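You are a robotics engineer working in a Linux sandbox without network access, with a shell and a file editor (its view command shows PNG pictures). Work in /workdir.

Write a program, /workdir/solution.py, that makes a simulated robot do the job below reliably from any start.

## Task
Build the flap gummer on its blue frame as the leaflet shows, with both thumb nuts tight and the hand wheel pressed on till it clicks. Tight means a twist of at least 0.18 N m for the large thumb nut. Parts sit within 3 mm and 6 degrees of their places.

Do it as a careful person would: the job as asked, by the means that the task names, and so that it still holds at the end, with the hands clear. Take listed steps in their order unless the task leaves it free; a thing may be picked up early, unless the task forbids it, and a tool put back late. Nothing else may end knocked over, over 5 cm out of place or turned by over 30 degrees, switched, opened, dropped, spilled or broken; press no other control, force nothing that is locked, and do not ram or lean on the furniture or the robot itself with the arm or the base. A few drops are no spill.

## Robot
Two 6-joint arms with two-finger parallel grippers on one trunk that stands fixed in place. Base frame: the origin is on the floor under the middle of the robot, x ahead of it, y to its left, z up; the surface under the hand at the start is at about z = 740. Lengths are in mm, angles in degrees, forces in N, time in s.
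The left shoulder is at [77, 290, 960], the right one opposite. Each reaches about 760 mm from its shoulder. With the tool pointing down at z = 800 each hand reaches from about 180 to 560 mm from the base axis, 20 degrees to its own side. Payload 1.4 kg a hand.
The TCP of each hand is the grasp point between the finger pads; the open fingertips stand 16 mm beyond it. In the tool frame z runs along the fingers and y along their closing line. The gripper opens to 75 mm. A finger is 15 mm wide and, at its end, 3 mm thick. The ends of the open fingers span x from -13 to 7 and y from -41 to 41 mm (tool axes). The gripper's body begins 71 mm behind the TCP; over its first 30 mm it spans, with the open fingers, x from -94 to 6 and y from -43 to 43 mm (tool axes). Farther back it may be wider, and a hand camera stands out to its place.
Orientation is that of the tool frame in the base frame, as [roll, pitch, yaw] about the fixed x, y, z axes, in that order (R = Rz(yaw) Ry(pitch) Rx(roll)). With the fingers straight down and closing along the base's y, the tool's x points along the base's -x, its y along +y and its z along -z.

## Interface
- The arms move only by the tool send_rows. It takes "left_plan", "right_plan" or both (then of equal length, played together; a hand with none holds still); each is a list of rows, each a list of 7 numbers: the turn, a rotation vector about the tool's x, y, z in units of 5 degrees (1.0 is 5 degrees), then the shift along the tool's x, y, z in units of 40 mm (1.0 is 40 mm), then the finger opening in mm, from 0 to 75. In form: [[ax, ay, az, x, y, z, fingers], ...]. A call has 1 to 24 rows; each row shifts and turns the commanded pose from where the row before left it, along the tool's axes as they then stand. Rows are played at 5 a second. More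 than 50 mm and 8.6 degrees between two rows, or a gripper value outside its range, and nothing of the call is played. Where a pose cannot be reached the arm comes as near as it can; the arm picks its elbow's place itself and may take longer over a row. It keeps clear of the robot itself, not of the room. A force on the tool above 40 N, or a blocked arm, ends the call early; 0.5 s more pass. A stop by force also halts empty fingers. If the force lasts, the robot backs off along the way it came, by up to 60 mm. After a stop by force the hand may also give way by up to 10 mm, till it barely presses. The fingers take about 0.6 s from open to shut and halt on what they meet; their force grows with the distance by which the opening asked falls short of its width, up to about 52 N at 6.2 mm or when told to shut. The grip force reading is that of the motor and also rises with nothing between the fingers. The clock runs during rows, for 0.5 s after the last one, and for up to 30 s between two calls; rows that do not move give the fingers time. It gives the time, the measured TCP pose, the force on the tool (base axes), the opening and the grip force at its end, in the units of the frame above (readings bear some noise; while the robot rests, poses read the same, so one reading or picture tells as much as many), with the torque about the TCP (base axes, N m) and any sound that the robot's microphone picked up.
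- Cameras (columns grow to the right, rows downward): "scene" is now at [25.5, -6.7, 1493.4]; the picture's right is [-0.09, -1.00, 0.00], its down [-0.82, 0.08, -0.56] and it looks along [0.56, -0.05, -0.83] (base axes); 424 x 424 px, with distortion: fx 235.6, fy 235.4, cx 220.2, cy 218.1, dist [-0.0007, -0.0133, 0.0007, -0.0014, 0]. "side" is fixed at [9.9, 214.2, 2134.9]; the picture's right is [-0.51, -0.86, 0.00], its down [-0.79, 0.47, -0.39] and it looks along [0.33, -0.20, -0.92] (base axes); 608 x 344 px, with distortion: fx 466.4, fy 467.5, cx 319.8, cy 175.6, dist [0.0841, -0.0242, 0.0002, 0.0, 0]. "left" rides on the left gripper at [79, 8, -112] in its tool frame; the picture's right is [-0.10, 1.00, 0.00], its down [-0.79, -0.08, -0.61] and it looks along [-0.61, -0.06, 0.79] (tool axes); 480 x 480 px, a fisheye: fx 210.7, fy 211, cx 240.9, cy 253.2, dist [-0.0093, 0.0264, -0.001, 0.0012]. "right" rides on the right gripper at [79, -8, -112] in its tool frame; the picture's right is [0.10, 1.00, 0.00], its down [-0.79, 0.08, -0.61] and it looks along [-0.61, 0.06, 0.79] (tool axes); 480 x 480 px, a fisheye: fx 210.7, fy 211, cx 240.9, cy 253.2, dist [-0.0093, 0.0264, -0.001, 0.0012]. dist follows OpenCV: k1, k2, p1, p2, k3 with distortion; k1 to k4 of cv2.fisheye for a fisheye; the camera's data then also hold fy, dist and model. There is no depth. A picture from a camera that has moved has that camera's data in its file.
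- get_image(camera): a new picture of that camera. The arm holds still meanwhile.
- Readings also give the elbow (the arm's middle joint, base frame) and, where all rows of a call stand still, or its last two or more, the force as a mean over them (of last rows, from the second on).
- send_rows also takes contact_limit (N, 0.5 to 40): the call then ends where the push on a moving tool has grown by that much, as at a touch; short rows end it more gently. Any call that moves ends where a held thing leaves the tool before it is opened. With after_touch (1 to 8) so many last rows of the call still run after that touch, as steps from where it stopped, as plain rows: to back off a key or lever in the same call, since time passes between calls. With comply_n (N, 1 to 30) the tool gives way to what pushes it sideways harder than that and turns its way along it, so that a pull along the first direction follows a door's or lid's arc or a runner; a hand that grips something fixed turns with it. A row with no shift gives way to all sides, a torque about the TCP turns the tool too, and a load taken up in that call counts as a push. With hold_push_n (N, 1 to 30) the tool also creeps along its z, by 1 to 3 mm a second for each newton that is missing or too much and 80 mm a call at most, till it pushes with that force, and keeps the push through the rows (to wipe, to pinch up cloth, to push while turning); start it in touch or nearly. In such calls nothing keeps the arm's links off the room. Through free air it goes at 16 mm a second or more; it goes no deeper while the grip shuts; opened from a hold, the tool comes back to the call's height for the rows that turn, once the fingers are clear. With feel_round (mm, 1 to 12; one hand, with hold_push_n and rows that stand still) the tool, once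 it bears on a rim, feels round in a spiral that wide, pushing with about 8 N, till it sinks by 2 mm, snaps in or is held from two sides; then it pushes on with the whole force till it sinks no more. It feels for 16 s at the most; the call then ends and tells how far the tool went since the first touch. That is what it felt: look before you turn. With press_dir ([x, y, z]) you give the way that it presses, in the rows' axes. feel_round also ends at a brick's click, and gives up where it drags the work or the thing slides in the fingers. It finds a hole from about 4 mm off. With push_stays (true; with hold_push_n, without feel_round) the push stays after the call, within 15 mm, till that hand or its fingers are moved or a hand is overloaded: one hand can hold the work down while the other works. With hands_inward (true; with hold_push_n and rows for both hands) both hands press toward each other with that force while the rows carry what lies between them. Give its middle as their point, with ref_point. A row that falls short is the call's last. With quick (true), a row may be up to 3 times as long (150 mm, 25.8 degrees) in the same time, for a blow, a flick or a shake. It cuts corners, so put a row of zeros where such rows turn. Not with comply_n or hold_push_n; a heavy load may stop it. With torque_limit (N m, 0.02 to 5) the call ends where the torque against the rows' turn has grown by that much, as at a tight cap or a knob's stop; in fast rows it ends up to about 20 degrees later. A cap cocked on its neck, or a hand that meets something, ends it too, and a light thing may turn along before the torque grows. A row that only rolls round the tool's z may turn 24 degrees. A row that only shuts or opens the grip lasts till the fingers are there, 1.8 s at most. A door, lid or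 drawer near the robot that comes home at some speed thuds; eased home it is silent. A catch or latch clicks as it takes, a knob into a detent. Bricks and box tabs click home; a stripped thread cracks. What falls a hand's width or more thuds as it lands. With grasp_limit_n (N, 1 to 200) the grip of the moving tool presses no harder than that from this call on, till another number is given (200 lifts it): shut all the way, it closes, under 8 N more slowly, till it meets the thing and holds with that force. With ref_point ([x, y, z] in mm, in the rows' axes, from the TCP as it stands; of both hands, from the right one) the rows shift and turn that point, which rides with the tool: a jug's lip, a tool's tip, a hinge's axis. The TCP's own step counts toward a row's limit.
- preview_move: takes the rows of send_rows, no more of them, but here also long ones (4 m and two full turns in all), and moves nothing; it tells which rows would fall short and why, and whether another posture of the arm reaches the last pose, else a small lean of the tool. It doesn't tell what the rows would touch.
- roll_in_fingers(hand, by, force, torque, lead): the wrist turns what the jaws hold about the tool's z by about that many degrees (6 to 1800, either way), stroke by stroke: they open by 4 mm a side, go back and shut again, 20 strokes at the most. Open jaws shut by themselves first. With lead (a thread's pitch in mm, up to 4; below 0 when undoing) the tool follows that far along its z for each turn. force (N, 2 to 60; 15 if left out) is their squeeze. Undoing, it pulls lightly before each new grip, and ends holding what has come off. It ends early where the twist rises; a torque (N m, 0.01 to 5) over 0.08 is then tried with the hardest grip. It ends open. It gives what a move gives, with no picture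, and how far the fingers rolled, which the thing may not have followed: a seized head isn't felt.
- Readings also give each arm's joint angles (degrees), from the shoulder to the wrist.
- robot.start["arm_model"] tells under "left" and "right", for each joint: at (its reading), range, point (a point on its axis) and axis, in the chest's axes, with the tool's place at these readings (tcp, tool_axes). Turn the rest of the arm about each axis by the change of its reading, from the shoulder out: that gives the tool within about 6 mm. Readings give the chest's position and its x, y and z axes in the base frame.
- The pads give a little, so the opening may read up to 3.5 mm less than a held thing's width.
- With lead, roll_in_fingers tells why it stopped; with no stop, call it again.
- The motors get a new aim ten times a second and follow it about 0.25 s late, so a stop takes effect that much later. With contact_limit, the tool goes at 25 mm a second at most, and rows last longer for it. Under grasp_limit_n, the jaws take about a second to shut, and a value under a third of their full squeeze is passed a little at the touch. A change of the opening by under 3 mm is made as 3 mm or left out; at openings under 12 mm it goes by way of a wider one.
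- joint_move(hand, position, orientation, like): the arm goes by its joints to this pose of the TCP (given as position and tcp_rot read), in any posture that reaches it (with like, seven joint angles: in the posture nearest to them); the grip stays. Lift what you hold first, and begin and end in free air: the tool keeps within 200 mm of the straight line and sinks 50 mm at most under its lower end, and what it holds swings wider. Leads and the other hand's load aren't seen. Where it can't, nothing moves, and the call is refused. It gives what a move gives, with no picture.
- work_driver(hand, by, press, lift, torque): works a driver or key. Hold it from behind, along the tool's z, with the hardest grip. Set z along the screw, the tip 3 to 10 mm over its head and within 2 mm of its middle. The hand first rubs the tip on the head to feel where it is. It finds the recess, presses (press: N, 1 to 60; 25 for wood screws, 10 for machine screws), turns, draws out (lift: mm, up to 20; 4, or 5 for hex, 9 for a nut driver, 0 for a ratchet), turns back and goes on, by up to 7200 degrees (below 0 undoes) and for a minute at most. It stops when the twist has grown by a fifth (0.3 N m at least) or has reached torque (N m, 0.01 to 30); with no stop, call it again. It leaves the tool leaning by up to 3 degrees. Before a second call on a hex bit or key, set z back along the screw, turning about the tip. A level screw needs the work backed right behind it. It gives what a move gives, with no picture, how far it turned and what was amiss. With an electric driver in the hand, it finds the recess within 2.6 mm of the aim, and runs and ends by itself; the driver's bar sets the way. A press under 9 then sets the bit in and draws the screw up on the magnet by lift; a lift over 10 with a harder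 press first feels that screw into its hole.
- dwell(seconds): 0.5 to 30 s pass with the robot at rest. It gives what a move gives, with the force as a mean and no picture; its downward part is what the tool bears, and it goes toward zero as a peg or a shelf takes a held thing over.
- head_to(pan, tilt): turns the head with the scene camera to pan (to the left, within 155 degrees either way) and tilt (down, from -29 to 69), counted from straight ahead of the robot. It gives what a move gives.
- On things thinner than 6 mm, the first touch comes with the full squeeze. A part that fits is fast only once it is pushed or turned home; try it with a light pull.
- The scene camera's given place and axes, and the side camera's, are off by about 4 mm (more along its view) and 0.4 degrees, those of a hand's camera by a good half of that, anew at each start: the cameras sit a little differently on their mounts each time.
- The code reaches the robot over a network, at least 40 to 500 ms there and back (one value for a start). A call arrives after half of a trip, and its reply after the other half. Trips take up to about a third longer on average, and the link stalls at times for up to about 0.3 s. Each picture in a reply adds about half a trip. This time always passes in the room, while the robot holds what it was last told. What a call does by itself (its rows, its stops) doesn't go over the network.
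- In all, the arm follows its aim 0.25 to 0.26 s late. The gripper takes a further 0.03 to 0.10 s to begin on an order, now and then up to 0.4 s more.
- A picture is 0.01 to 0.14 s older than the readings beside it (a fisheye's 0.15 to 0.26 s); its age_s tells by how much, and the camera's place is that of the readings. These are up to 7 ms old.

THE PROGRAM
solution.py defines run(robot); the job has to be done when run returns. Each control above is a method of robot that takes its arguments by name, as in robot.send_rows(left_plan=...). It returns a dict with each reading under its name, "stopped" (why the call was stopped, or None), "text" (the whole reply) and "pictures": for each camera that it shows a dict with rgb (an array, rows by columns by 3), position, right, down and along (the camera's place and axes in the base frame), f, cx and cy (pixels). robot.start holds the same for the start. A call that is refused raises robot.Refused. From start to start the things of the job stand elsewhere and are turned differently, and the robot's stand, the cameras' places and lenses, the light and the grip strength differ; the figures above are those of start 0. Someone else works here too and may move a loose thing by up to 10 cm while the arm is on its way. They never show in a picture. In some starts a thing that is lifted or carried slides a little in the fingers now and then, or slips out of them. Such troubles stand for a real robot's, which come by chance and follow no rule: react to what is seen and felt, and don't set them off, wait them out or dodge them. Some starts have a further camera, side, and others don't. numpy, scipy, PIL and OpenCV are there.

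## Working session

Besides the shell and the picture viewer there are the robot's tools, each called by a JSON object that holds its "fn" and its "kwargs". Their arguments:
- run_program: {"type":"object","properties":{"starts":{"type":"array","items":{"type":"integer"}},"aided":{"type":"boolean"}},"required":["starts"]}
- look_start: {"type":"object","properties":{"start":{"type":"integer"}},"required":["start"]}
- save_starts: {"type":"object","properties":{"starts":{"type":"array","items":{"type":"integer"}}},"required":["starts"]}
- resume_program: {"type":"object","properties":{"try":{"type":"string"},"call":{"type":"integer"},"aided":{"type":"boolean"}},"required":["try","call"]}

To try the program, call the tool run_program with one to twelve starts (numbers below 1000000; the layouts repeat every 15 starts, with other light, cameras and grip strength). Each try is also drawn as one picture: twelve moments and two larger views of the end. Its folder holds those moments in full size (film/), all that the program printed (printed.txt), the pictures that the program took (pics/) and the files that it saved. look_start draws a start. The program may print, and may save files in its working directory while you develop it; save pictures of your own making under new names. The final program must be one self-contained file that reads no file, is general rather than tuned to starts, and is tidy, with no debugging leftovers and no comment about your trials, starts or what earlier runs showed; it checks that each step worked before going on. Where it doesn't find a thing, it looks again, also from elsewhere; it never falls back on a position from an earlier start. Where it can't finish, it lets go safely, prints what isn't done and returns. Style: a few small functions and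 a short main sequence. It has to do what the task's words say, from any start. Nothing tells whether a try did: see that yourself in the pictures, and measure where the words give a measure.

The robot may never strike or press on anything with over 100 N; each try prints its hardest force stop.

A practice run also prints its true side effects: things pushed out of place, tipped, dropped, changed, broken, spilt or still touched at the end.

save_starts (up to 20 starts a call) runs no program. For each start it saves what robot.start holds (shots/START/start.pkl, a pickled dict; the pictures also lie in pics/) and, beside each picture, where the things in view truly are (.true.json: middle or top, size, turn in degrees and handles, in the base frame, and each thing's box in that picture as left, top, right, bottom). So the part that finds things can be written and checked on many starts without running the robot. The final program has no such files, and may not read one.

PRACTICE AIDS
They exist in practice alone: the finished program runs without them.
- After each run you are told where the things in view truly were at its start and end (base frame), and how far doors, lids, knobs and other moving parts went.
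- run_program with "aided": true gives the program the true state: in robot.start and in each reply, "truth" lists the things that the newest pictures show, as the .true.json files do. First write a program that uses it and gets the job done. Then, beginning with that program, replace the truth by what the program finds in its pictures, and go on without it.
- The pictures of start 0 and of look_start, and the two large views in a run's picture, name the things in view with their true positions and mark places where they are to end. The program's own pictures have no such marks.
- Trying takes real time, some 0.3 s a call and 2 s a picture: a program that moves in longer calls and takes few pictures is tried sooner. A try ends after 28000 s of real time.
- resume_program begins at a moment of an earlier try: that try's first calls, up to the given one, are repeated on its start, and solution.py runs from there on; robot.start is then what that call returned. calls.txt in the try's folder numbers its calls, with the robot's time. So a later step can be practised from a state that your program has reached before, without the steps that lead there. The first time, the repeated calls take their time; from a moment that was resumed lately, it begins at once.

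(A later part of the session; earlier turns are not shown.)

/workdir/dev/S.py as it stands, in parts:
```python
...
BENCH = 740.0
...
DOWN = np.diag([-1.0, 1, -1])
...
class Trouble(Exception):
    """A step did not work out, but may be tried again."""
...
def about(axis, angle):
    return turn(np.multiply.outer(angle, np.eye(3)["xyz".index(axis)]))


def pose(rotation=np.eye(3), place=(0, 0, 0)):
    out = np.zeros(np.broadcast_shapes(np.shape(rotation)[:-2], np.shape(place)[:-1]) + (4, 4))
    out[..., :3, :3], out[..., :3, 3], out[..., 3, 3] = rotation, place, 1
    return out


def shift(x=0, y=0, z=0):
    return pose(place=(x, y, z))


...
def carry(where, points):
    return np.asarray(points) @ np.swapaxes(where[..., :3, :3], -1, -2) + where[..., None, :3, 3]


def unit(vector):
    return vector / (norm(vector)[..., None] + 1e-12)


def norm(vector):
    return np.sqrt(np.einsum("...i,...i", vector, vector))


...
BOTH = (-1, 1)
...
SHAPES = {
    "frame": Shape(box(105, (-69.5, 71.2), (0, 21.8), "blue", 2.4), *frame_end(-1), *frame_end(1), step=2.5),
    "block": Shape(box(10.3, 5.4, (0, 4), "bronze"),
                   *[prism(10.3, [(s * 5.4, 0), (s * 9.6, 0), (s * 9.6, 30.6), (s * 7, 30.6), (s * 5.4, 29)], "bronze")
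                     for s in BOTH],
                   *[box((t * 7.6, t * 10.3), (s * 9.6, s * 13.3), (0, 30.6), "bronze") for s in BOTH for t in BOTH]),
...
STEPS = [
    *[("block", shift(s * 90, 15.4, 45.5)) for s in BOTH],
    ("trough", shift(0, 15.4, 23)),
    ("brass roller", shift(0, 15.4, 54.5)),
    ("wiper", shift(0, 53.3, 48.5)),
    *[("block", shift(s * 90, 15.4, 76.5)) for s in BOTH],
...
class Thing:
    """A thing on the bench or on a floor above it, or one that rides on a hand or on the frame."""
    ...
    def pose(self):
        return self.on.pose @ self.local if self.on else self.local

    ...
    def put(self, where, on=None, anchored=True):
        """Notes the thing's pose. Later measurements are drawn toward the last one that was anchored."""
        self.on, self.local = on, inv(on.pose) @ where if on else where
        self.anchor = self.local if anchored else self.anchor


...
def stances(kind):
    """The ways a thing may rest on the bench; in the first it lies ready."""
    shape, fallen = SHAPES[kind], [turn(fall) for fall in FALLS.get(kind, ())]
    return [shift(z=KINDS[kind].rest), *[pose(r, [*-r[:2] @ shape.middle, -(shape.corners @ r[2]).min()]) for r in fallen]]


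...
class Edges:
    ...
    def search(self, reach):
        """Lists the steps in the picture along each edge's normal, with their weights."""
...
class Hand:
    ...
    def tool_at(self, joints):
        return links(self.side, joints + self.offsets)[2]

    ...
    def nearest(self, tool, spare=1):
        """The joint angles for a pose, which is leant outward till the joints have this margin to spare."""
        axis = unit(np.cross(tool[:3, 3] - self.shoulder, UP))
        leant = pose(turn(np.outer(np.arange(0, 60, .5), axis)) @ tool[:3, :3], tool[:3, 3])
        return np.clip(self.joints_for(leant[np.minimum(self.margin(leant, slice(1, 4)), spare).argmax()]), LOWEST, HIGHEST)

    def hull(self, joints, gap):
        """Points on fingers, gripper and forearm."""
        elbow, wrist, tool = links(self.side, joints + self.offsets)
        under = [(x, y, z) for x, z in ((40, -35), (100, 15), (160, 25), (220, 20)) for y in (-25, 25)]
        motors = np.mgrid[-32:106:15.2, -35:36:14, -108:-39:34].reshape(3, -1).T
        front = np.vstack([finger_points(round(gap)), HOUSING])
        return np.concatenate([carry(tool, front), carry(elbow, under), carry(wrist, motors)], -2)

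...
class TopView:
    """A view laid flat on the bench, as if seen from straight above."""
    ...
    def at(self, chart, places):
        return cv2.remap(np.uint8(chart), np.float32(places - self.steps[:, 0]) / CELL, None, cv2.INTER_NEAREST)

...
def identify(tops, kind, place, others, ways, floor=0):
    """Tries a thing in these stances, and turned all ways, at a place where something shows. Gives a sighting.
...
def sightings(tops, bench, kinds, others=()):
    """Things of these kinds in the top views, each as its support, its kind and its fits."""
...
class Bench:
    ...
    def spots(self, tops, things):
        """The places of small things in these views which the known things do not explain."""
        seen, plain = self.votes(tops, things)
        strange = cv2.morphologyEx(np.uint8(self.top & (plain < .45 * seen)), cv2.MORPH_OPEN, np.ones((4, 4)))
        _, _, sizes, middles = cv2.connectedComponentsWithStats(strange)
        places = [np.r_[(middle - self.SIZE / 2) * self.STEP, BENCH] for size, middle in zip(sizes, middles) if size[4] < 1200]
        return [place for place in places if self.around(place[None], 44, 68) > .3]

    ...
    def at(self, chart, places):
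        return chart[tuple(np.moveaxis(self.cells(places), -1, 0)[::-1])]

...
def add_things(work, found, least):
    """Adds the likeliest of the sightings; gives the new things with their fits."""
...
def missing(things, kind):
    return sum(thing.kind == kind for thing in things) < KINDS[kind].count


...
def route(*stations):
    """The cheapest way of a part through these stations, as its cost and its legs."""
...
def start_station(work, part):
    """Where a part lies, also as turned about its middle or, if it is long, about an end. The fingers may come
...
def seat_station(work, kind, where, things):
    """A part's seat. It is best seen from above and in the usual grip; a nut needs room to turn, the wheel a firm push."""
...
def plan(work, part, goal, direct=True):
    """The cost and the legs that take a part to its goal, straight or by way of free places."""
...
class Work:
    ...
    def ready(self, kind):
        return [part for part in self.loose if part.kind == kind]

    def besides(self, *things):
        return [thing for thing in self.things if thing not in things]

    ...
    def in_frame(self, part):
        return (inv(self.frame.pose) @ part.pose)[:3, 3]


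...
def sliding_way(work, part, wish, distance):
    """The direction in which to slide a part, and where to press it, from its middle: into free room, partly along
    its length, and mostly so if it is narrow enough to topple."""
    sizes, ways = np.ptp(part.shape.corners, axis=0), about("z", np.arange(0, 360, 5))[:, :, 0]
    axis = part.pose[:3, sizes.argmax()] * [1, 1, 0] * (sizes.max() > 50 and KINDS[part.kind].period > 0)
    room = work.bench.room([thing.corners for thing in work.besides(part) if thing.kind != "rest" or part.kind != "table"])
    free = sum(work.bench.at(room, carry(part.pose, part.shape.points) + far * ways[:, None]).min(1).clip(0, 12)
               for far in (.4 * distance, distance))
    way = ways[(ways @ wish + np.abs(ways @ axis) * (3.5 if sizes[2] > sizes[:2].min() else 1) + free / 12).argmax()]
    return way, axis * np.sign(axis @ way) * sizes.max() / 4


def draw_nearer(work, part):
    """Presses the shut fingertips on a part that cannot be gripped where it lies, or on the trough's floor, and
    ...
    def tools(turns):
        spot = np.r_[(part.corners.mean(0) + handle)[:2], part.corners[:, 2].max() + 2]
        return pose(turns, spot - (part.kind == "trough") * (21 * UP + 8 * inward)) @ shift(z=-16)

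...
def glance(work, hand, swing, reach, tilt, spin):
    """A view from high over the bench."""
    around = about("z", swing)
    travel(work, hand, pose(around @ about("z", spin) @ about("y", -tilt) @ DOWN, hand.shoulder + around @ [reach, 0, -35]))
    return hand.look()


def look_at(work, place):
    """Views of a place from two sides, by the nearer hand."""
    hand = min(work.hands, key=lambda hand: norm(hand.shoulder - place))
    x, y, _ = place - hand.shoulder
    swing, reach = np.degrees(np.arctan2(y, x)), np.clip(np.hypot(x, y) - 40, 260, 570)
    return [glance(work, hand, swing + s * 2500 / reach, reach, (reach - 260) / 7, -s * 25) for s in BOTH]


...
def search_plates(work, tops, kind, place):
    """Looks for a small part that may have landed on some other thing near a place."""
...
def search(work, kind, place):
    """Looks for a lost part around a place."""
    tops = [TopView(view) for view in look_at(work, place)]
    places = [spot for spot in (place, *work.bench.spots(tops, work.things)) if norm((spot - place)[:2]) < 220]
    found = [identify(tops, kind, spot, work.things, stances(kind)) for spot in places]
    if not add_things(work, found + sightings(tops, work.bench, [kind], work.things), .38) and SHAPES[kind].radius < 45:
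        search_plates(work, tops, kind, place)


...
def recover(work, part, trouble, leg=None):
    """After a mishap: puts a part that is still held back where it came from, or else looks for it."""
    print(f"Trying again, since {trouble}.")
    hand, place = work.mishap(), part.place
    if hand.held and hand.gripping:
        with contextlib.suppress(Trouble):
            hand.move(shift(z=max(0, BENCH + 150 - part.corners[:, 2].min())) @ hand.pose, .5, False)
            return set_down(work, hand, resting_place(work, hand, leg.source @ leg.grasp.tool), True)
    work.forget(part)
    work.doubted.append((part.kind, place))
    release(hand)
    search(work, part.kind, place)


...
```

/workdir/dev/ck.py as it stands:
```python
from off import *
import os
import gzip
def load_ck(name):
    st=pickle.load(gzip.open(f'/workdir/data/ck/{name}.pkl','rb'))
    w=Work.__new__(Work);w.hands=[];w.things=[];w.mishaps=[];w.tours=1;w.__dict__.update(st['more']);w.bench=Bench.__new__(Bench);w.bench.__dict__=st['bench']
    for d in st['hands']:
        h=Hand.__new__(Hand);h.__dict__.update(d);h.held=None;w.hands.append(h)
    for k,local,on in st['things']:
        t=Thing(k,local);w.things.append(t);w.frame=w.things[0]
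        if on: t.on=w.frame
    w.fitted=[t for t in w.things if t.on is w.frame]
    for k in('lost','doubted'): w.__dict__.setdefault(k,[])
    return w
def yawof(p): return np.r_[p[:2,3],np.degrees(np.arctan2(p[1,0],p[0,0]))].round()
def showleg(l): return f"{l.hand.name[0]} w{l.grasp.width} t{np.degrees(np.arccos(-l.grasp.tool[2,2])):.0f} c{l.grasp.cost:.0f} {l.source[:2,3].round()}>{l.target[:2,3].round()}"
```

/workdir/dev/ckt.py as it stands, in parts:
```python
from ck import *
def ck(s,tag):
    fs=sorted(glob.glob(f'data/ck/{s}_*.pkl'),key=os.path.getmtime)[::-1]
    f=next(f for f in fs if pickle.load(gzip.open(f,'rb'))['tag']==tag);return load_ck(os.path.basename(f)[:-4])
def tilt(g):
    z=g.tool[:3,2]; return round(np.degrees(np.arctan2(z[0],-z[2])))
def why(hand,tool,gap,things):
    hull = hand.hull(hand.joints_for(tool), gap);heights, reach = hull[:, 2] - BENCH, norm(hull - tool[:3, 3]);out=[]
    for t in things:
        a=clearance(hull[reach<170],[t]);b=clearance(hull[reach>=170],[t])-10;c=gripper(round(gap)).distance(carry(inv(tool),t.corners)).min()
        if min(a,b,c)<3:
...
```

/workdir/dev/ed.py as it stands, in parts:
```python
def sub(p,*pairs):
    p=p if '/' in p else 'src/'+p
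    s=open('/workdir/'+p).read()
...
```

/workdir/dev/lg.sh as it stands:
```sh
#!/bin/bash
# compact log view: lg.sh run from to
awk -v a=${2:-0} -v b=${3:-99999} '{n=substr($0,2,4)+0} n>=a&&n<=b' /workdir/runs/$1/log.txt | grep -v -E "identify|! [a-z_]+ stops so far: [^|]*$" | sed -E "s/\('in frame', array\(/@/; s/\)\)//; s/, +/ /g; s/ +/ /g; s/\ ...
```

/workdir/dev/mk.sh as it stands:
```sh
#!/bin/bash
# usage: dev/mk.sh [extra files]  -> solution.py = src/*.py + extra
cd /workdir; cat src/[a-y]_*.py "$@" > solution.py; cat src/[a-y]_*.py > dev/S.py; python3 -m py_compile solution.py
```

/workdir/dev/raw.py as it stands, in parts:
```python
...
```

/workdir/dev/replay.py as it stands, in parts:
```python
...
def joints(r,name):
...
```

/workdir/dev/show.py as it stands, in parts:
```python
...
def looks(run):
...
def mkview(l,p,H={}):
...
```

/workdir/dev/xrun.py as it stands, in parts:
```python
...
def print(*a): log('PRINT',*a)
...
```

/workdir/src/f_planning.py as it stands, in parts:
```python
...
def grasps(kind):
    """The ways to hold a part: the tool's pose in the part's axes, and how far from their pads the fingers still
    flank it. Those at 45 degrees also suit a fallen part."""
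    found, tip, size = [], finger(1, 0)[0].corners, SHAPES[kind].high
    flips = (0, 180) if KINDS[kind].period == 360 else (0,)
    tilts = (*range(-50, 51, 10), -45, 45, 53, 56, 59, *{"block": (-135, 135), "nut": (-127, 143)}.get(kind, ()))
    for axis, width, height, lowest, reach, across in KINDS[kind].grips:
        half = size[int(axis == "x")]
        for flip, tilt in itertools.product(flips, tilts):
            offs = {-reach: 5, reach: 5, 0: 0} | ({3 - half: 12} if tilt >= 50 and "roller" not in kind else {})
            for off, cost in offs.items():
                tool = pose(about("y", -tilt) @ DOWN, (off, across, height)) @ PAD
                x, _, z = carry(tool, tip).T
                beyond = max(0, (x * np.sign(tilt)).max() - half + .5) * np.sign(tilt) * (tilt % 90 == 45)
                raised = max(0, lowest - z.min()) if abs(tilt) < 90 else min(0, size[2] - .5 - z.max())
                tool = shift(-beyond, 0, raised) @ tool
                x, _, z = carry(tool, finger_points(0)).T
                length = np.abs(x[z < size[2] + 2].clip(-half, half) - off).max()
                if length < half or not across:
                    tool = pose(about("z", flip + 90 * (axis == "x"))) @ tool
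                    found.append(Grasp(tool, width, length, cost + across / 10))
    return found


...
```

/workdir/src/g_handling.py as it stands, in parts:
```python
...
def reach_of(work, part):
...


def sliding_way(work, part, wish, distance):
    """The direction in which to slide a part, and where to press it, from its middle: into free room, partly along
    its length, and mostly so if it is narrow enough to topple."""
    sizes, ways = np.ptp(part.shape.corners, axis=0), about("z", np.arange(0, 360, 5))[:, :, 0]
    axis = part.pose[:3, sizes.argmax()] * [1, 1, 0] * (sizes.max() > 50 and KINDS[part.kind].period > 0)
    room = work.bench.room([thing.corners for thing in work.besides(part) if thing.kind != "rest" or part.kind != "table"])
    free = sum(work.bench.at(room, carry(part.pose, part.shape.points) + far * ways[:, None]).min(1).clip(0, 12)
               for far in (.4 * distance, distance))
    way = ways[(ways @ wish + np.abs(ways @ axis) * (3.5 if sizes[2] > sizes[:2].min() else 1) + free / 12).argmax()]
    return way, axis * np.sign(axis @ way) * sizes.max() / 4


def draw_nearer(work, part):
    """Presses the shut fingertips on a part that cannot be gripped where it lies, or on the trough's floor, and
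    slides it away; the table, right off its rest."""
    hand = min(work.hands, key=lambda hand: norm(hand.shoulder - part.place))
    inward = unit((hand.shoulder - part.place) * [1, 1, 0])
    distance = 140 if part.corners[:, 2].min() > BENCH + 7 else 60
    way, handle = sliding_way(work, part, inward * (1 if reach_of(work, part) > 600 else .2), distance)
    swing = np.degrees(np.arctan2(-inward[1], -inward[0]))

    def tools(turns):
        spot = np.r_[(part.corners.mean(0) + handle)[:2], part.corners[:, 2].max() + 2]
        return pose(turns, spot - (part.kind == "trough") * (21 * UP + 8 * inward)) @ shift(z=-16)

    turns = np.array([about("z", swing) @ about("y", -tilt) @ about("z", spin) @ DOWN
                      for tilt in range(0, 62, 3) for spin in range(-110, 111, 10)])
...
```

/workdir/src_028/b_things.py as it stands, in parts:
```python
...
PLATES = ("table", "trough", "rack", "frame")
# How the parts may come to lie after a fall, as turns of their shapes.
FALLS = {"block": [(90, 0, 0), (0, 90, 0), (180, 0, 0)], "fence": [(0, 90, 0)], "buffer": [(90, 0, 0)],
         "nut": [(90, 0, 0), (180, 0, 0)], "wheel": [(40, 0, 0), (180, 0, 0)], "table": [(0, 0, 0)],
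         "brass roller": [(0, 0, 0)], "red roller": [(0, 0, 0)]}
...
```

```bash
cd /workdir; cat > /tmp/e4.py <<'EOF'
from ed import sub
sub('g_handling.py',
'''    free = sum(work.bench.at(room, carry(part.pose, part.shape.points) + far * ways[:, None]).min(1).clip(0, 12)
               for far in (.4 * distance, distance))
    way = ways[(ways @ wish + np.abs(ways @ axis) * (3.5 if sizes[2] > sizes[:2].min() else 1) + free / 12).argmax()]
''','''    midway, end = (work.bench.at(room, carry(part.pose, part.shape.points) + far * ways[:, None]).min(1)
                   for far in (.4 * distance, distance))
    free = (midway.clip(0, 12) + end.clip(0, 12)) / 12 + end.clip(0, 45) / 90
    way = ways[(ways @ wish + np.abs(ways @ axis) * (3.5 if sizes[2] > sizes[:2].min() else 1) + free).argmax()]
''')
sub('h_survey.py',
'''def look_at(work, place):
    """Views of a place from two sides, by the nearer hand."""''',
'''def look_at(work, place, across=False):
    """Views of a place from two sides, by the nearer hand. Those across its line show what lies behind other things."""''',
'''    swing, reach = np.degrees(np.arctan2(y, x)), np.clip(np.hypot(x, y) - 40, 260, 570)
    return [glance(work, hand, swing + s * 2500 / reach, reach, (reach - 260) / 7, -s * 25) for s in BOTH]
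''','''    swing, reach = np.degrees(np.arctan2(y, x)), np.clip(np.hypot(x, y) + (30 if across else -40), 260, 570)
    tilt, spin = (10, 85) if across else ((reach - 260) / 7, 25)
    return [glance(work, hand, swing + s * 2500 / reach, reach, tilt, -s * spin) for s in BOTH]
''',
'''    tops = [TopView(view) for view in look_at(work, place)]
    places = [spot for spot in (place, *work.bench.spots(tops, work.things)) if norm((spot - place)[:2]) < 220]
    found = [identify(tops, kind, spot, work.things, stances(kind)) for spot in places]
    if not add_things(work, found + sightings(tops, work.bench, [kind], work.things), .38) and SHAPES[kind].radius < 45:
        search_plates(work, tops, kind, place)
''','''    for across in (False, True):
        tops, known = [TopView(view) for view in look_at(work, place, across)], len(work.things)
        places = [spot for spot in (place, *work.bench.spots(tops, work.things)) if norm((spot - place)[:2]) < 220]
        found = [identify(tops, kind, spot, work.things, stances(kind)) for spot in places]
        if not add_things(work, found + sightings(tops, work.bench, [kind], work.things), .38) and SHAPES[kind].radius < 45:
            search_plates(work, tops, kind, place)
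        if len(work.things) > known:
            return
''')
sub('k_main.py','''    search(work, part.kind, place)
''','''    for kind, place in work.doubted[:-3:-1]:
        if missing(work.things, kind):
            search(work, kind, place)
''')
EOF
./py /tmp/e4.py; dev/mk.sh; cat > /tmp/t14.py <<'EOF'
from ckt import *
from show import *
import S
np.set_printoptions(precision=1,suppress=True,linewidth=200)
run,n,tag=sys.argv[1],int(sys.argv[2]),int(sys.argv[3])
D,L=looks(run);wd=next(d for d in D if d[0]=='world' and d[1]>=n);w=ck(int(run[-3:]),tag);print(wd[1])
w.things=[Thing(k,p) for k,p,on in wd[2]];w.frame=w.things[0];w.bench.__dict__=wd[3]
for t,(k,p,on) in zip(w.things,wd[2]):
    if on: t.put(t.pose,w.frame)
print([(t.kind,w.in_frame(t)[:2].round()) for t in w.loose])
for p in w.ready('block'):
  for i in range(5):
    st=start_station(w,p);c,legs=plan(w,p,seat_station(w,'block',w.frame.pose@STEPS[6][1],w.besides(p)))
    print(w.in_frame(p),'self',route(st,st)[0],c,[showleg(l)[:40] for l in legs])
    hand = min(w.hands, key=lambda hand: norm(hand.shoulder - p.place));inward = unit((hand.shoulder - p.place) * [1, 1, 0])
    way,_=sliding_way(w,p,inward*.2,60);p.put(shift(*way*60)@p.pose)
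h=w.hands[0]
for reach in (260,350,450,520,570):
  for s in BOTH:
    around=about("z",20+s*2500/reach);tool=pose(around @ about("z", -s*85) @ about("y", -10) @ DOWN, h.shoulder + around @ [reach, 0, -35]);q=h.nearest(tool,4);t=h.tool_at(q)
    print(reach,s,q,'err',(t-tool)[:3,3],'eye',((t@h.mount)[:3,3]-h.shoulder)@about('z',20),'far',norm((h.hull(q,75)-h.shoulder)[:,:2]).max().round())
for reach in (570,):
  for s in BOTH:
    around=about("z",20+s*2500/reach);tool=pose(around @ about("z", -s*25) @ about("y", -44) @ DOWN, h.shoulder + around @ [reach, 0, -35]);q=h.nearest(tool,4);t=h.tool_at(q)
    print(reach,s,q,'err',(t-tool)[:3,3],'eye',((t@h.mount)[:3,3]-h.shoulder)@about('z',20),'far',norm((h.hull(q,75)-h.shoulder)[:,:2]).max().round())
EOF
./py /tmp/t14.py 028_start114 561 6
```

```text
561
[('buffer', array([139.,  74.])), ('nut', array([197., 117.])), ('fence', array([ 66., 114.])), ('nut', array([409., 124.])), ('cap', array([234., 184.])), ('red roller', array([-312., -143.])), ('cap', array([-320., -341.])), ('table', array([107., 353.])), ('fence', array([330., 246.])), ('wheel', array([-25., 157.])), ('buffer', array([345.,  35.])), ('block', array([-19.,  97.]))]
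[-18.7  97.2  13.3] self inf inf []
[-78.3 103.8  13.3] self inf inf []
[-18.3 102.4  13.3] self inf inf []
[-78.3 103.8  13.3] self inf inf []
[-18.3 102.4  13.3] self inf inf []
260 -1 [ 13.8  -1.   27.4 -28.6  10.5  79.3] err [0. 0. 0.] eye [ 225.2 -138.1   59.2] far 369.0
260 1 [ 26.7  -1.   27.4 -28.6  -9.3 -84.1] err [0. 0. 0.] eye [237.3 141.3  59.2] far 369.0
350 -1 [ 15.5  18.3   5.2 -25.6  10.5  80.1] err [0. 0. 0.] eye [ 320.2 -139.5   59.2] far 458.0
350 1 [ 25.   18.3   5.2 -25.6  -9.4 -84.9] err [0. 0. 0.] eye [332.5 142.1  59.2] far 458.0
450 -1 [ 16.5  42.9 -32.3 -12.6  10.5  80.7] err [ 0.  0. -0.] eye [ 423.5 -140.2   59.2] far 558.0
450 1 [ 24.   42.9 -32.3 -12.6  -9.4 -85.5] err [ 0. -0. -0.] eye [435.8 142.5  59.2] far 558.0
520 -1 [ 17.1  57.8 -58.6  -9.1  10.3  80.9] err [ 0.  0. -0.] eye [ 482.1 -139.5   56.2] far 607.0
520 1 [ 23.4  57.8 -58.6  -9.1  -9.1 -85.7] err [ 0.  0. -0.] eye [494.4 141.6  58. ] far 607.0
570 -1 [ 17.5  60.4 -61.3 -19.5  10.   81. ] err [ 0.  0. -0.] eye [ 516.9 -138.5   49.6] far 628.0
570 1 [ 23.   60.4 -61.3 -19.5  -8.9 -85.8] err [ 0.  0. -0.] eye [528.6 140.5  53.6] far 628.0
570 -1 [ 11.8  42.4 -22.6 -60.7  20.3  19.4] err [0. 0. 0.] eye [439.6 -85.3 -12.5] far 620.0
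570 1 [ 28.7  42.4 -22.6 -60.7 -19.2 -24.2] err [-0.  0.  0.] eye [444.   97.1 -12.5] far 620.0
```

```bash
cd /workdir; cat > /tmp/e5.py <<'EOF'
from ed import sub
sub('g_handling.py',
'''    inward = unit((hand.shoulder - part.place) * [1, 1, 0])
''','''    inward, outward = unit((hand.shoulder - part.place) * [1, 1, 0]), (part.place - work.frame.place) * [1, 1, 0]
    wish = inward if reach_of(work, part) > 600 else .2 * inward + .6 * unit(outward) * (norm(outward) < 170)
''',
'''sliding_way(work, part, inward * (1 if reach_of(work, part) > 600 else .2), distance)''','''sliding_way(work, part, wish, distance)''')
EOF
./py /tmp/e5.py; dev/mk.sh; sed -i 's/way,_=sliding_way(w,p,inward\*.2,60)/out=(p.place-w.frame.place)*[1,1,0];way,_=sliding_way(w,p,inward*.2+.6*unit(out)*(norm(out)<170),60)/' /tmp/t14.py; ./py /tmp/t14.py 028_start114 561 6 | head -7
```

```text
561
[('buffer', array([139.,  74.])), ('nut', array([197., 117.])), ('fence', array([ 66., 114.])), ('nut', array([409., 124.])), ('cap', array([234., 184.])), ('red roller', array([-312., -143.])), ('cap', array([-320., -341.])), ('table', array([107., 353.])), ('fence', array([330., 246.])), ('wheel', array([-25., 157.])), ('buffer', array([345.,  35.])), ('block', array([-19.,  97.]))]
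[-18.7  97.2  13.3] self inf inf []
[-78.3 103.8  13.3] self inf inf []
[-138.3  105.1   13.3] self inf inf []
[-173.8   56.7   13.3] self inf inf []
[-180.3   -2.9   13.3] self inf inf []
```

```bash
cd /workdir; cat >> /tmp/t14.py <<'EOF'
print('---')
p=w.ready('block')[0];p.put(shift(*(w.frame.pose[:3,:3]@([-180,-3,13.3]-w.in_frame(p))))@p.pose);st=start_station(w,p);print(p.pose[:3])
for side in (0,1):
  for gi,g in enumerate(st.grasps):
    for k in range(st.costs.shape[2]):
      if np.isfinite(st.costs[side,0,k,gi]): print(side,g.width,round(np.degrees(np.arccos(-g.tool[2,2]))),g.cost,k,'%.0f'%st.costs[side,0,k,gi],why(w.hands[side],st.tools[0,k,gi],st.openings[0,k,gi],w.besides(p)))
EOF
./py /tmp/t14.py 028_start114 561 6 | sed -n '/---/,$p' | cut -c1-220
```

```text
---
[[  1.    0.   -0.1 425.4]
 [ -0.1   0.   -1.  578.8]
 [  0.    1.    0.  753.3]]
0 20.6 50 0.0 0 1 ([('frame', -5.6, 15.0, -7.4, [-5.0, -44.0, -90.0]), ('block', -0.4, 15.0, -5.0, [3.0, -37.0, -68.0]), ('brass roller', -5.6, 15.0, 2.2, [84.0, -22.0, -107.0]), ('block', -0.9, 15.0, -7.3, [-12.0, -15.0
0 20.6 40 0.0 0 2 ([('frame', -7.6, 15.0, -21.9, [90.0, -15.0, -102.0]), ('block', -1.5, 15.0, -7.5, [2.0, -18.0, -64.0]), ('brass roller', -4.4, 15.0, -5.4, [71.0, -22.0, -125.0]), ('block', -2.1, 15.0, -8.3, [-12.0, -2
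0 20.6 30 0.0 0 3 ([('frame', -35.5, 15.0, -12.9, [106.0, -15.0, -124.0]), ('wiper', 0.5, 15.0, 0.2, [3.0, -44.0, -74.0]), ('block', -2.6, 15.0, -6.2, [5.0, -29.0, -64.0]), ('brass roller', -3.9, 15.0, -9.1, [3.0, -37.0,
0 20.6 45 0.0 0 1 ([('frame', -6.0, 15.0, -17.4, [3.0, -44.0, -73.0]), ('block', -0.4, 15.0, -8.2, [6.0, -19.0, -61.0]), ('brass roller', -5.9, 15.0, -3.8, [71.0, -22.0, -125.0]), ('block', -2.1, 15.0, -8.9, [6.0, -22.0,
```

```bash
cd /workdir; cat > /tmp/e6.py <<'EOF'
from ed import sub
sub('g_handling.py','norm(outward) < 170','norm(outward) < 240')
sub('b_things.py',
'''# How the parts may come to lie after a fall, as turns of their shapes.
''','''# How the parts may come to lie after a fall, as turns of their shapes. From its rim the wheel topples toward its hub.
''',
'"wheel": [(40, 0, 0), (180, 0, 0)]','"wheel": [(40, 0, 0), (78, 0, 0), (180, 0, 0)]')
sub('f_planning.py',
'''    tilts = (*range(-50, 51, 10), -45, 45, 53, 56, 59, *{"block": (-135, 135), "nut": (-127, 143)}.get(kind, ()))
''','''    overturned = {"block": (-135, 135), "nut": (-127, 143), "wheel": (-127,)}.get(kind, ())
    tilts = (*range(-50, 51, 10), -45, 45, 53, 56, 59, *overturned)
''')
EOF
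./py /tmp/e6.py; dev/mk.sh; cat > /tmp/t15.py <<'EOF'
from ckt import *
import time
np.set_printoptions(precision=1,suppress=True,linewidth=200)
for s in (110,111,113,115,118):
    w=ck(s,14);p=w.ready('wheel')[0]
    for place in (p.place,carry(w.frame.pose,[(170,15,0)])[0]):
        p.put(shift(*place[:2],BENCH)@stances('wheel')[3]);t=time.time()
        c,legs=plan(w,p,seat_station(w,'wheel',w.frame.pose@STEPS[14][1],w.besides(p)))
        print(s,p.place,'self %.0f'%route(*[start_station(w,p)]*2)[0],'%.0f'%c,[(showleg(l)[:44],round(float(l.target[2,2]),2)) for l in legs],'%.1fs'%(time.time()-t))
g=[g for g in grasps('wheel') if g.tool[2,2]>0];print([x.tool[:3] for x in g])
EOF
./py /tmp/t15.py
```

```text
110 [ 562.6 -303.9  763.2] self 15 42 [('r w54 t127 c0 [ 563. -304.]>[ 462. -422.]', 0.21), ('r w54 t53 c0 [ 462. -422.]>[400. 276.]', 1.0), ('l w54 t30 c0 [400. 276.]>[413.  98.]', -0.01)] 5.5s
110 [407.4 161.5 763.2] self 16 35 [('l w54 t127 c0 [407. 162.]>[448. 271.]', 0.21), ('l w54 t56 c0 [448. 271.]>[413.  98.]', -0.01)] 1.9s
111 [ 411.2 -468.1  763.2] self 16 31 [('r w54 t127 c0 [ 411. -468.]>[ 412. -457.]', 0.21), ('r w54 t50 c0 [ 412. -457.]>[ 420. -133.]', -0.0)] 1.3s
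111 [ 415.3 -196.4  763.2] self 16 31 [('r w54 t127 c0 [ 415. -196.]>[ 412. -457.]', 0.21), ('r w54 t50 c0 [ 412. -457.]>[ 420. -133.]', -0.0)] 1.4s
113 [ 409.2 -202.9  763.2] self 15 31 [('r w54 t127 c0 [ 409. -203.]>[ 406. -562.]', 0.21), ('r w54 t50 c0 [ 406. -562.]>[ 423. -106.]', -0.01)] 1.5s
113 [ 429.5 -168.8  763.2] self 17 31 [('r w54 t127 c0 [ 429. -169.]>[ 406. -562.]', 0.21), ('r w54 t50 c0 [ 406. -562.]>[ 423. -106.]', -0.01)] 1.5s
115 [ 373.2 -392.5  763.2] self 16 33 [('r w54 t127 c0 [ 373. -392.]>[ 368. -251.]', 0.21), ('l w54 t45 c0 [ 368. -251.]>[389. 149.]', -0.0)] 1.0s
115 [386.5 212.8 763.2] self 16 31 [('l w54 t127 c0 [386. 213.]>[416. 339.]', 0.21), ('l w54 t53 c0 [416. 339.]>[389. 149.]', -0.0)] 2.2s
118 [ 465.4 -189.8  763.2] self 16 33 [('r w54 t127 c0 [ 465. -190.]>[ 370. -298.]', 0.21), ('l w54 t50 c0 [ 370. -298.]>[405. 136.]', -0.0)] 1.8s
118 [416.2 198.6 763.2] self 16 36 [('l w54 t127 c0 [416. 199.]>[348. 373.]', 0.21), ('l w54 t59 c0 [348. 373.]>[405. 136.]', -0.0)] 1.9s
[array([[ 0.6,  0. , -0.8,  8.4],
       [ 0. ,  1. ,  0. ,  0. ],
       [ 0.8,  0. ,  0.6,  8.7]])]
```

```bash
cd /workdir; for s in 112 114; do N=99999 W=150 dev/lg.sh 028_start$s 0 99999 | grep -E -A14 "FORCED DROP wheel" | grep -E "FORCED|search|plan|fit|survey"; done
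```

```text
1320 FORCED DROP wheel 0.45 at [446 -362.6 808.1] in frame [-327.5 91.4 66.7]
1329 search_plates [] 
1329 search 19 missing ['red roller' 'wheel'] offsets [-2.6 -0.9 -0.1 -4.6 -0.5 1] [-2.8 0 -0.3 2.6 -0.7 2.8] cpu5
1466 survey 21 missing [] offsets [-3 -0.2 -1 -4.1 -0.2 1] [-3.1 -0.3 0.2 2.6 -0.8 2.7] cpu55
1466 plan wheel inf 
1469 fit wheel 0.57 moved [-0.9 -1 0 23.5 5.4 -28.5] z 51.7 
1260 FORCED DROP wheel 0.25 at [534.4 377.3 923.8] in frame [21.8 102.1 182.5]
1269 search_plates [] cpu13
1269 search 19 missing ['block' 'wheel'] offsets [0.3 -0.5 0.3 0.7 -0.5 2.4] [-0.1 -0.1 0.2 1.3 0.2 0.2] cpu18
1389 survey 20 missing ['block'] offsets [0 -0.2 -0.3 1.3 -0.9 2.2] [-1.6 -0.1 0.6 2.6 1.8 0.1] cpu55
1389 plan wheel inf 
1393 fit wheel 0.44 moved [-1.3 0.4 0 2.7 8.6 -9.3] z 4.6 
```

```bash
cd /workdir; ./py /tmp/t12.py 028_start112 1329 8 wheel "(446,-362,808)" 14; ./py /tmp/t12.py 028_start114 1269 8 wheel "(534,377,900)" 14;  C=0 G=3 S=420 ./py dev/show.py 028_start112 1326 1329 1469; cp /tmp/o.png /tmp/o1.png;  C=0 G=3 S=420 ./py dev/show.py 028_start114 1266 1269 1393; ./py -c "
import cv2,numpy as np
cv2.imwrite('/tmp/o.png',np.vstack([cv2.imread('/tmp/o1.png'),cv2.imread('/tmp/o.png')]))"
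```

```text
[]
id 0.08 ['0.20'] [ 445. -366.  735.] [0.2, 0.7, 0.7] around 0.91
id 0.24 ['0.60'] [ 292. -527.  757.] [-0.0, 1.0, 0.1] around 0.70
id 0.43 ['0.58', '0.48'] [ 533. -418.  736.] [0.2, 0.6, 0.8] around 0.69
si 0.34 ['0.47', '0.44'] [ 509. -418.  752.] [0.1, 0.0, 1.0] around 0.78
si 0.12 ['0.40'] [ 511. -408.  746.] [0.0, -0.0, 1.0] around 0.82
plates []
[]
id 0.31 ['0.43', '0.34'] [519. 394. 763.] [-0.0, 0.0, -1.0] around 0.25
id 0.36 ['0.49', '0.41'] [675. 331. 736.] [-0.0, 0.6, 0.8] around 0.91
id 0.45 ['0.59', '0.54'] [712. 489. 748.] [0.1, 0.7, 0.7] around 0.29
id 0.20 ['0.30'] [742. 485. 764.] [0.0, 0.0, -1.0] around 0.47
id 0.37 ['0.48', '0.45'] [666. 469. 765.] [-0.0, 1.0, 0.2] around 0.55
si 0.13 ['0.34'] [536. 422. 738.] [0.0, -0.0, 1.0] around 0.67
si 0.05 ['0.30'] [523. 659. 733.] [-0.1, -0.0, 1.0] around 0.69
plates []
```

View /tmp/o.png

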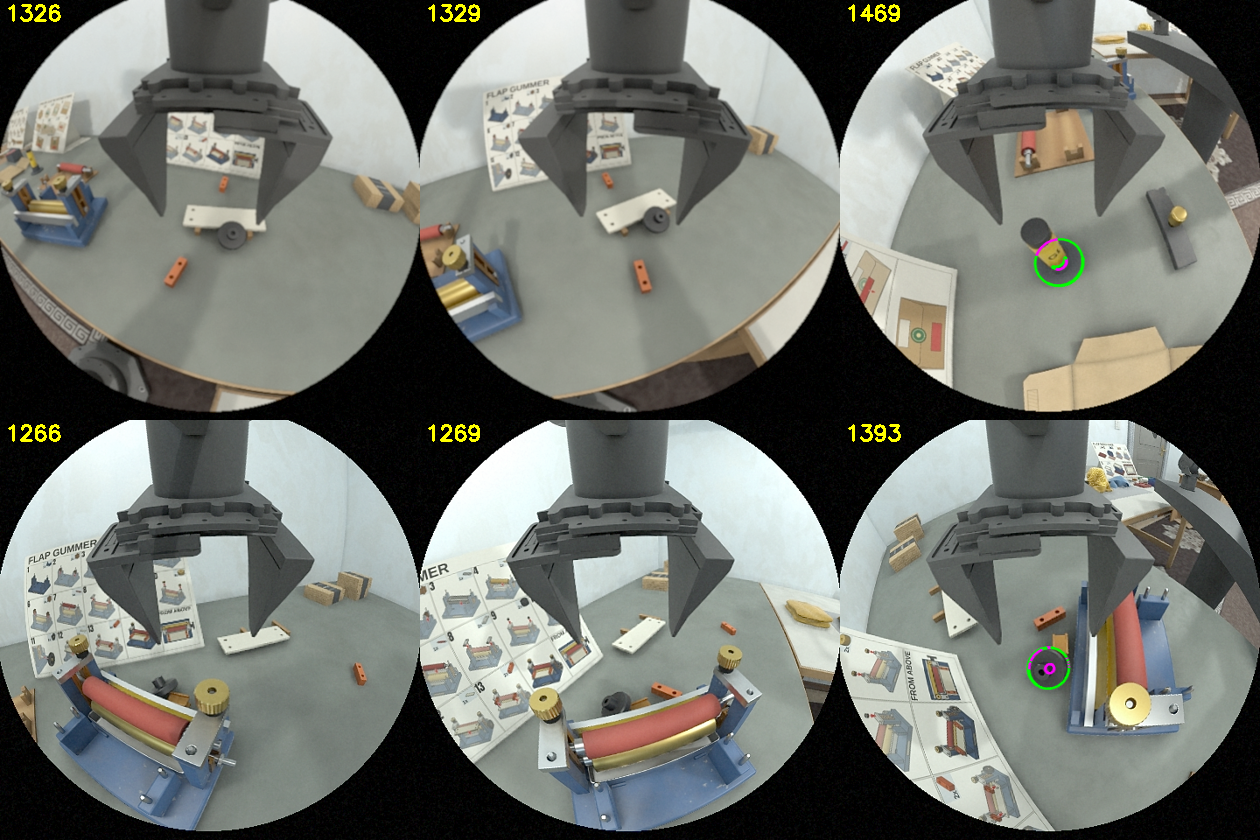

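```bash
cd /workdir; ./py /tmp/t12.py 028_start112 849 8 "red roller" "(639,142,765)" 7;  N=99999 W=150 dev/lg.sh 028_start112 838 870 | head -20; ./py dev/raw.py 028_start112 left 835 849
```

```text
[]
id 0.27 ['0.67'] [661. 136. 784.] [-0.0, 0.0, 1.0] around 1.00
id 0.17 ['0.42'] [646. 123. 762.] [0.1, 0.0, 1.0] around 1.00
si 0.33 ['0.67'] [661. 136. 784.] [-0.0, 0.0, 1.0] around 1.00
plates []
838 ! send_rows stopped in row 24 (left hand): the arm was blocked; the commanded pose is now the measured one
839 pick TROUBLE the left arm was stopped: stopped in row 24 (left hand): the arm was blocked; the commanded pose is now the measured one
839 PRINT Trying again since the left arm was stopped: stopped in row 24 (left hand): the arm was blocked; the commanded pose is now the measured one.
840 grip 75/200 -> 75.0 0.1 z 315.6 F [2.4 0.2 0.5]
841 grip 75/200 -> 75.0 0.2 z 315.0 F [2.1 -0.4 1.1]
849 search 20 missing ['red roller'] offsets [-2.6 -0.9 -0.1 -4.6 -0.5 1] [-2.8 0 -0.3 2.6 -0.7 2.8] 
849 recover 
849 GAVE UP 7 no more surveys
849 CHECKPOINT 8
849 plan cap 11.6 r w57.8 t10 c0 [371 -571]>[459 -117] q[18 40 -11 -32 11 -93] 
849 plan cap 22.8 r w22 t40 c0 [640 -540]>[416 -424] q[-4 37 24 -69 -39 -84] || r w57.8 t10 c0 [416 -424]>[459 -117] q[18 40 -11 -32 11 -93] 
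856 fit cap 0.55 moved [0.1 0.4 -0.1 -2 0.2 -0.1] z -0.1 
858 fit cap 0.63 moved [0.1 -0.7 -0.2 -0.1 -0.9 0.6] z 0.5 
860 settle 1 calls left [-0.3 -0.1 0.1 1.3 -0.3 0]
861 dip 11.4 went 0.8 F [-2.5 2.7 4.4]
861 along sight 0.5
862 grip 0/200 -> 57.6 57.8 z 20.5 F [0.6 0.7 0.6]
863 pick True 
867 fit cap 0.53 moved [-0.1 0 -0.2 -0.6 0 -0] @[0.4 -0.1 -0.3 -89.3 17 165.9] TRUE [-88.7 16] foot 164 tilt 0
867 fit cap 0.54 moved [0 0 -0.1 4.4 -0.2 0] @[0.3 -0.1 -0.3 -89.3 17.2 165.9] TRUE [-88.7 16] foot 164 tilt 0
835 send  q [ 60.1 -25.2  14.6  -9.7   0.5  -0.1] p [ 148.4  456.1 1062.1] w 75.0 F [-0.4, -0.7, -0.3] 
836 send  q [ 60.1 -25.2  14.6  -9.7   0.5  -0.1] p [ 148.4  456.1 1062.1] w 75.0 F [0.3, -0.1, -1.2] 
837 join  q [ 60.1 -25.2  14.6  -9.7   0.5  -0.1] p [ 148.4  456.1 1062.1] w 75.0 F [-0.1, -0.7, -0.5] 
838 send 24 q [ -3.8  53.4 -70.7 -15.1 -26.5 -75.4] p [ 624.5  226.3 1037.5] w 75.0 F [4.0, -0.1, 0.3] stopped in row
839 join  q [ -3.7  53.7 -71.3 -13.9 -26.5 -75.4] p [ 621.8  227.1 1035.8] w 75.0 F [2.5, -0.2, 1.5] 
840 send 3 q [ -3.8  53.  -70.  -14.9 -26.5 -75.4] p [ 622.5  226.7 1036.8] w 75.0 F [2.4, 0.2, 0.5] 
841 send 3 q [ -3.8  52.6 -69.1 -15.3 -26.6 -75.4] p [ 622.   226.2 1035.9] w 75.0 F [2.1, -0.4, 1.1] 
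842 send 9 q [ -3.7  46.6 -63.6 -21.5 -27.1 -75.2] p [ 626.2  225.6 1074.5] w 75.0 F [1.1, 0.9, -0.1] 
843 send 24 q [-21.4  40.8 -18.1 -56.9  19.4  21.1] p [577.5 140.3 902.1] w 75.0 F [-4.8, 1.7, -0.9] 
844 send 2 q [-21.3  41.4 -19.  -56.   19.4  21.1] p [578.7 141.5 901.4] w 75.0 F [-3.6, 1.4, -1.3] 
845 join  q [-21.2  41.3 -18.8 -55.7  19.4  21.1] p [576.5 142.5 899.3] w 75.0 F [-3.9, 1.4, -2.5] 
847 send 13 q [ -4.4  41.8 -21.1 -53.8 -18.6 -23.2] p [597.4 222.3 905.2] w 75.0 F [4.0, 0.3, 1.1] 
848 join  q [ -4.4  41.8 -21.  -53.8 -18.6 -23.2] p [597.1 222.1 905.1] w 75.0 F [5.3, 0.2, -0.4] 
```

```bash
cd /workdir; dev/mk.sh; cp -r src src_029; python3 -m pyflakes solution.py 2>&1 | head; wc -l solution.py; head -40 solution.py; grep -n -E "open\(|pickle|truth|print\(" solution.py; cat > /tmp/t16.py <<'EOF'
from ckt import *
import S
# smoke test of cross/search/recover/draw_nearer code paths with a stub hand
w=ck(110,9);h=w.hands[0]
class R:
    Refused=KeyError
def glide(path,pace=1,free=True): h.joints=np.array(path[-1]);h.aim=h.joints
for h in w.hands:
    h.glide=(lambda h:lambda path,pace=1,free=True:(setattr(h,'joints',np.array(path[-1])),setattr(h,'aim',h.joints)))(h);h.jump=lambda j:None;h.look=lambda:None
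print(look_at(w,np.array([500,200,740.]),True),w.hands[0].joints.round(),look_at(w,np.array([640,-300,740.])),w.hands[1].joints.round())
EOF
./py /tmp/t16.py
```

```text
python3.13: No module named pyflakes
2248 solution.py
"""Builds the flap gummer with two soft arms, guided by the hand cameras. Lengths in mm, angles in degrees."""
import collections
import contextlib
import functools
import itertools

import cv2
import numpy as np
from scipy.optimize import least_squares
from scipy.spatial import ConvexHull
from scipy.spatial.transform import Rotation

BENCH = 740.0
FIRM = 200
DOWN = np.diag([-1.0, 1, -1])
UP = np.array([0.0, 0, 1])


class Trouble(Exception):
    """A step did not work out, but may be tried again."""


class Unfinished(Exception):
    """The job cannot be finished."""


# ---------------------------------------------------------------- geometry

def turn(vector):
    return Rotation.from_rotvec(np.array(vector, float), degrees=True).as_matrix()


def rotvec(rotation):
    return Rotation.from_matrix(rotation[..., :3, :3]).as_rotvec(degrees=True)


def about(axis, angle):
    return turn(np.multiply.outer(angle, np.eye(3)["xyz".index(axis)]))


2161:    print(f"Trying again, since {trouble}.")
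2246:        print(f"Stopping, since {reason}. Not fitted: {', '.join(kind for kind, _ in steps)}.")
[None, None] [ -9.  50. -44.  -8. -10. -82.] [None, None] [  9.  38. -17. -58. -17. -22.]
```

```bash
cd /workdir; cat > /tmp/t17.py <<'EOF'
from ckt import *
from show import *
import S
run='028_start117';D,L=looks(run);w=ck(117,1);wd=next(d for d in D if d[0]=='world' and d[1]>=336)
w.things=[Thing(k,p) for k,p,on in wd[2]];w.frame=w.things[0];w.bench.__dict__=wd[3]
seq=[[381,384],[381,384],[333,336],[333,336]]
def la(work,place,across=False): print('look_at',place.round(),across);return [mkview(*L[k]) for k in seq.pop(0)]
S.look_at=la;S.release=lambda *a,**k:None
p=min(w.ready('block'),key=lambda p:norm(p.place[:2]-[450,203]));w.doubted=[('block',np.array([471,347,786.]))]
for h in w.hands: h.held=None
S.recover(w,p,'test');print([(t.place.round(),t.floor) for t in w.ready('block')])
def tr(*a): raise Trouble('travel reached')
S.travel=tr
for part in w.ready('block'):
    print(plan(w,part,seat_station(w,'block',w.frame.pose@STEPS[1][1],w.besides(part)))[0])
    try: S.draw_nearer(w,part)
    except Trouble as e: print(e)
EOF
./py /tmp/t17.py
```

```text
Trying again, since test.
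look_at [450. 203. 740.] False
look_at [450. 203. 740.] True
look_at [471. 347. 786.] False
[(array([508., 179., 740.]), 0), (array([453., 454., 740.]), 0), (array([458., 140., 740.]), 0), (array([466., 357., 752.]), np.float64(1.5))]
9.429105658442014
travel reached
10.261918916536066
travel reached
9.428781107515404
travel reached
84.56038820453747
travel reached
```

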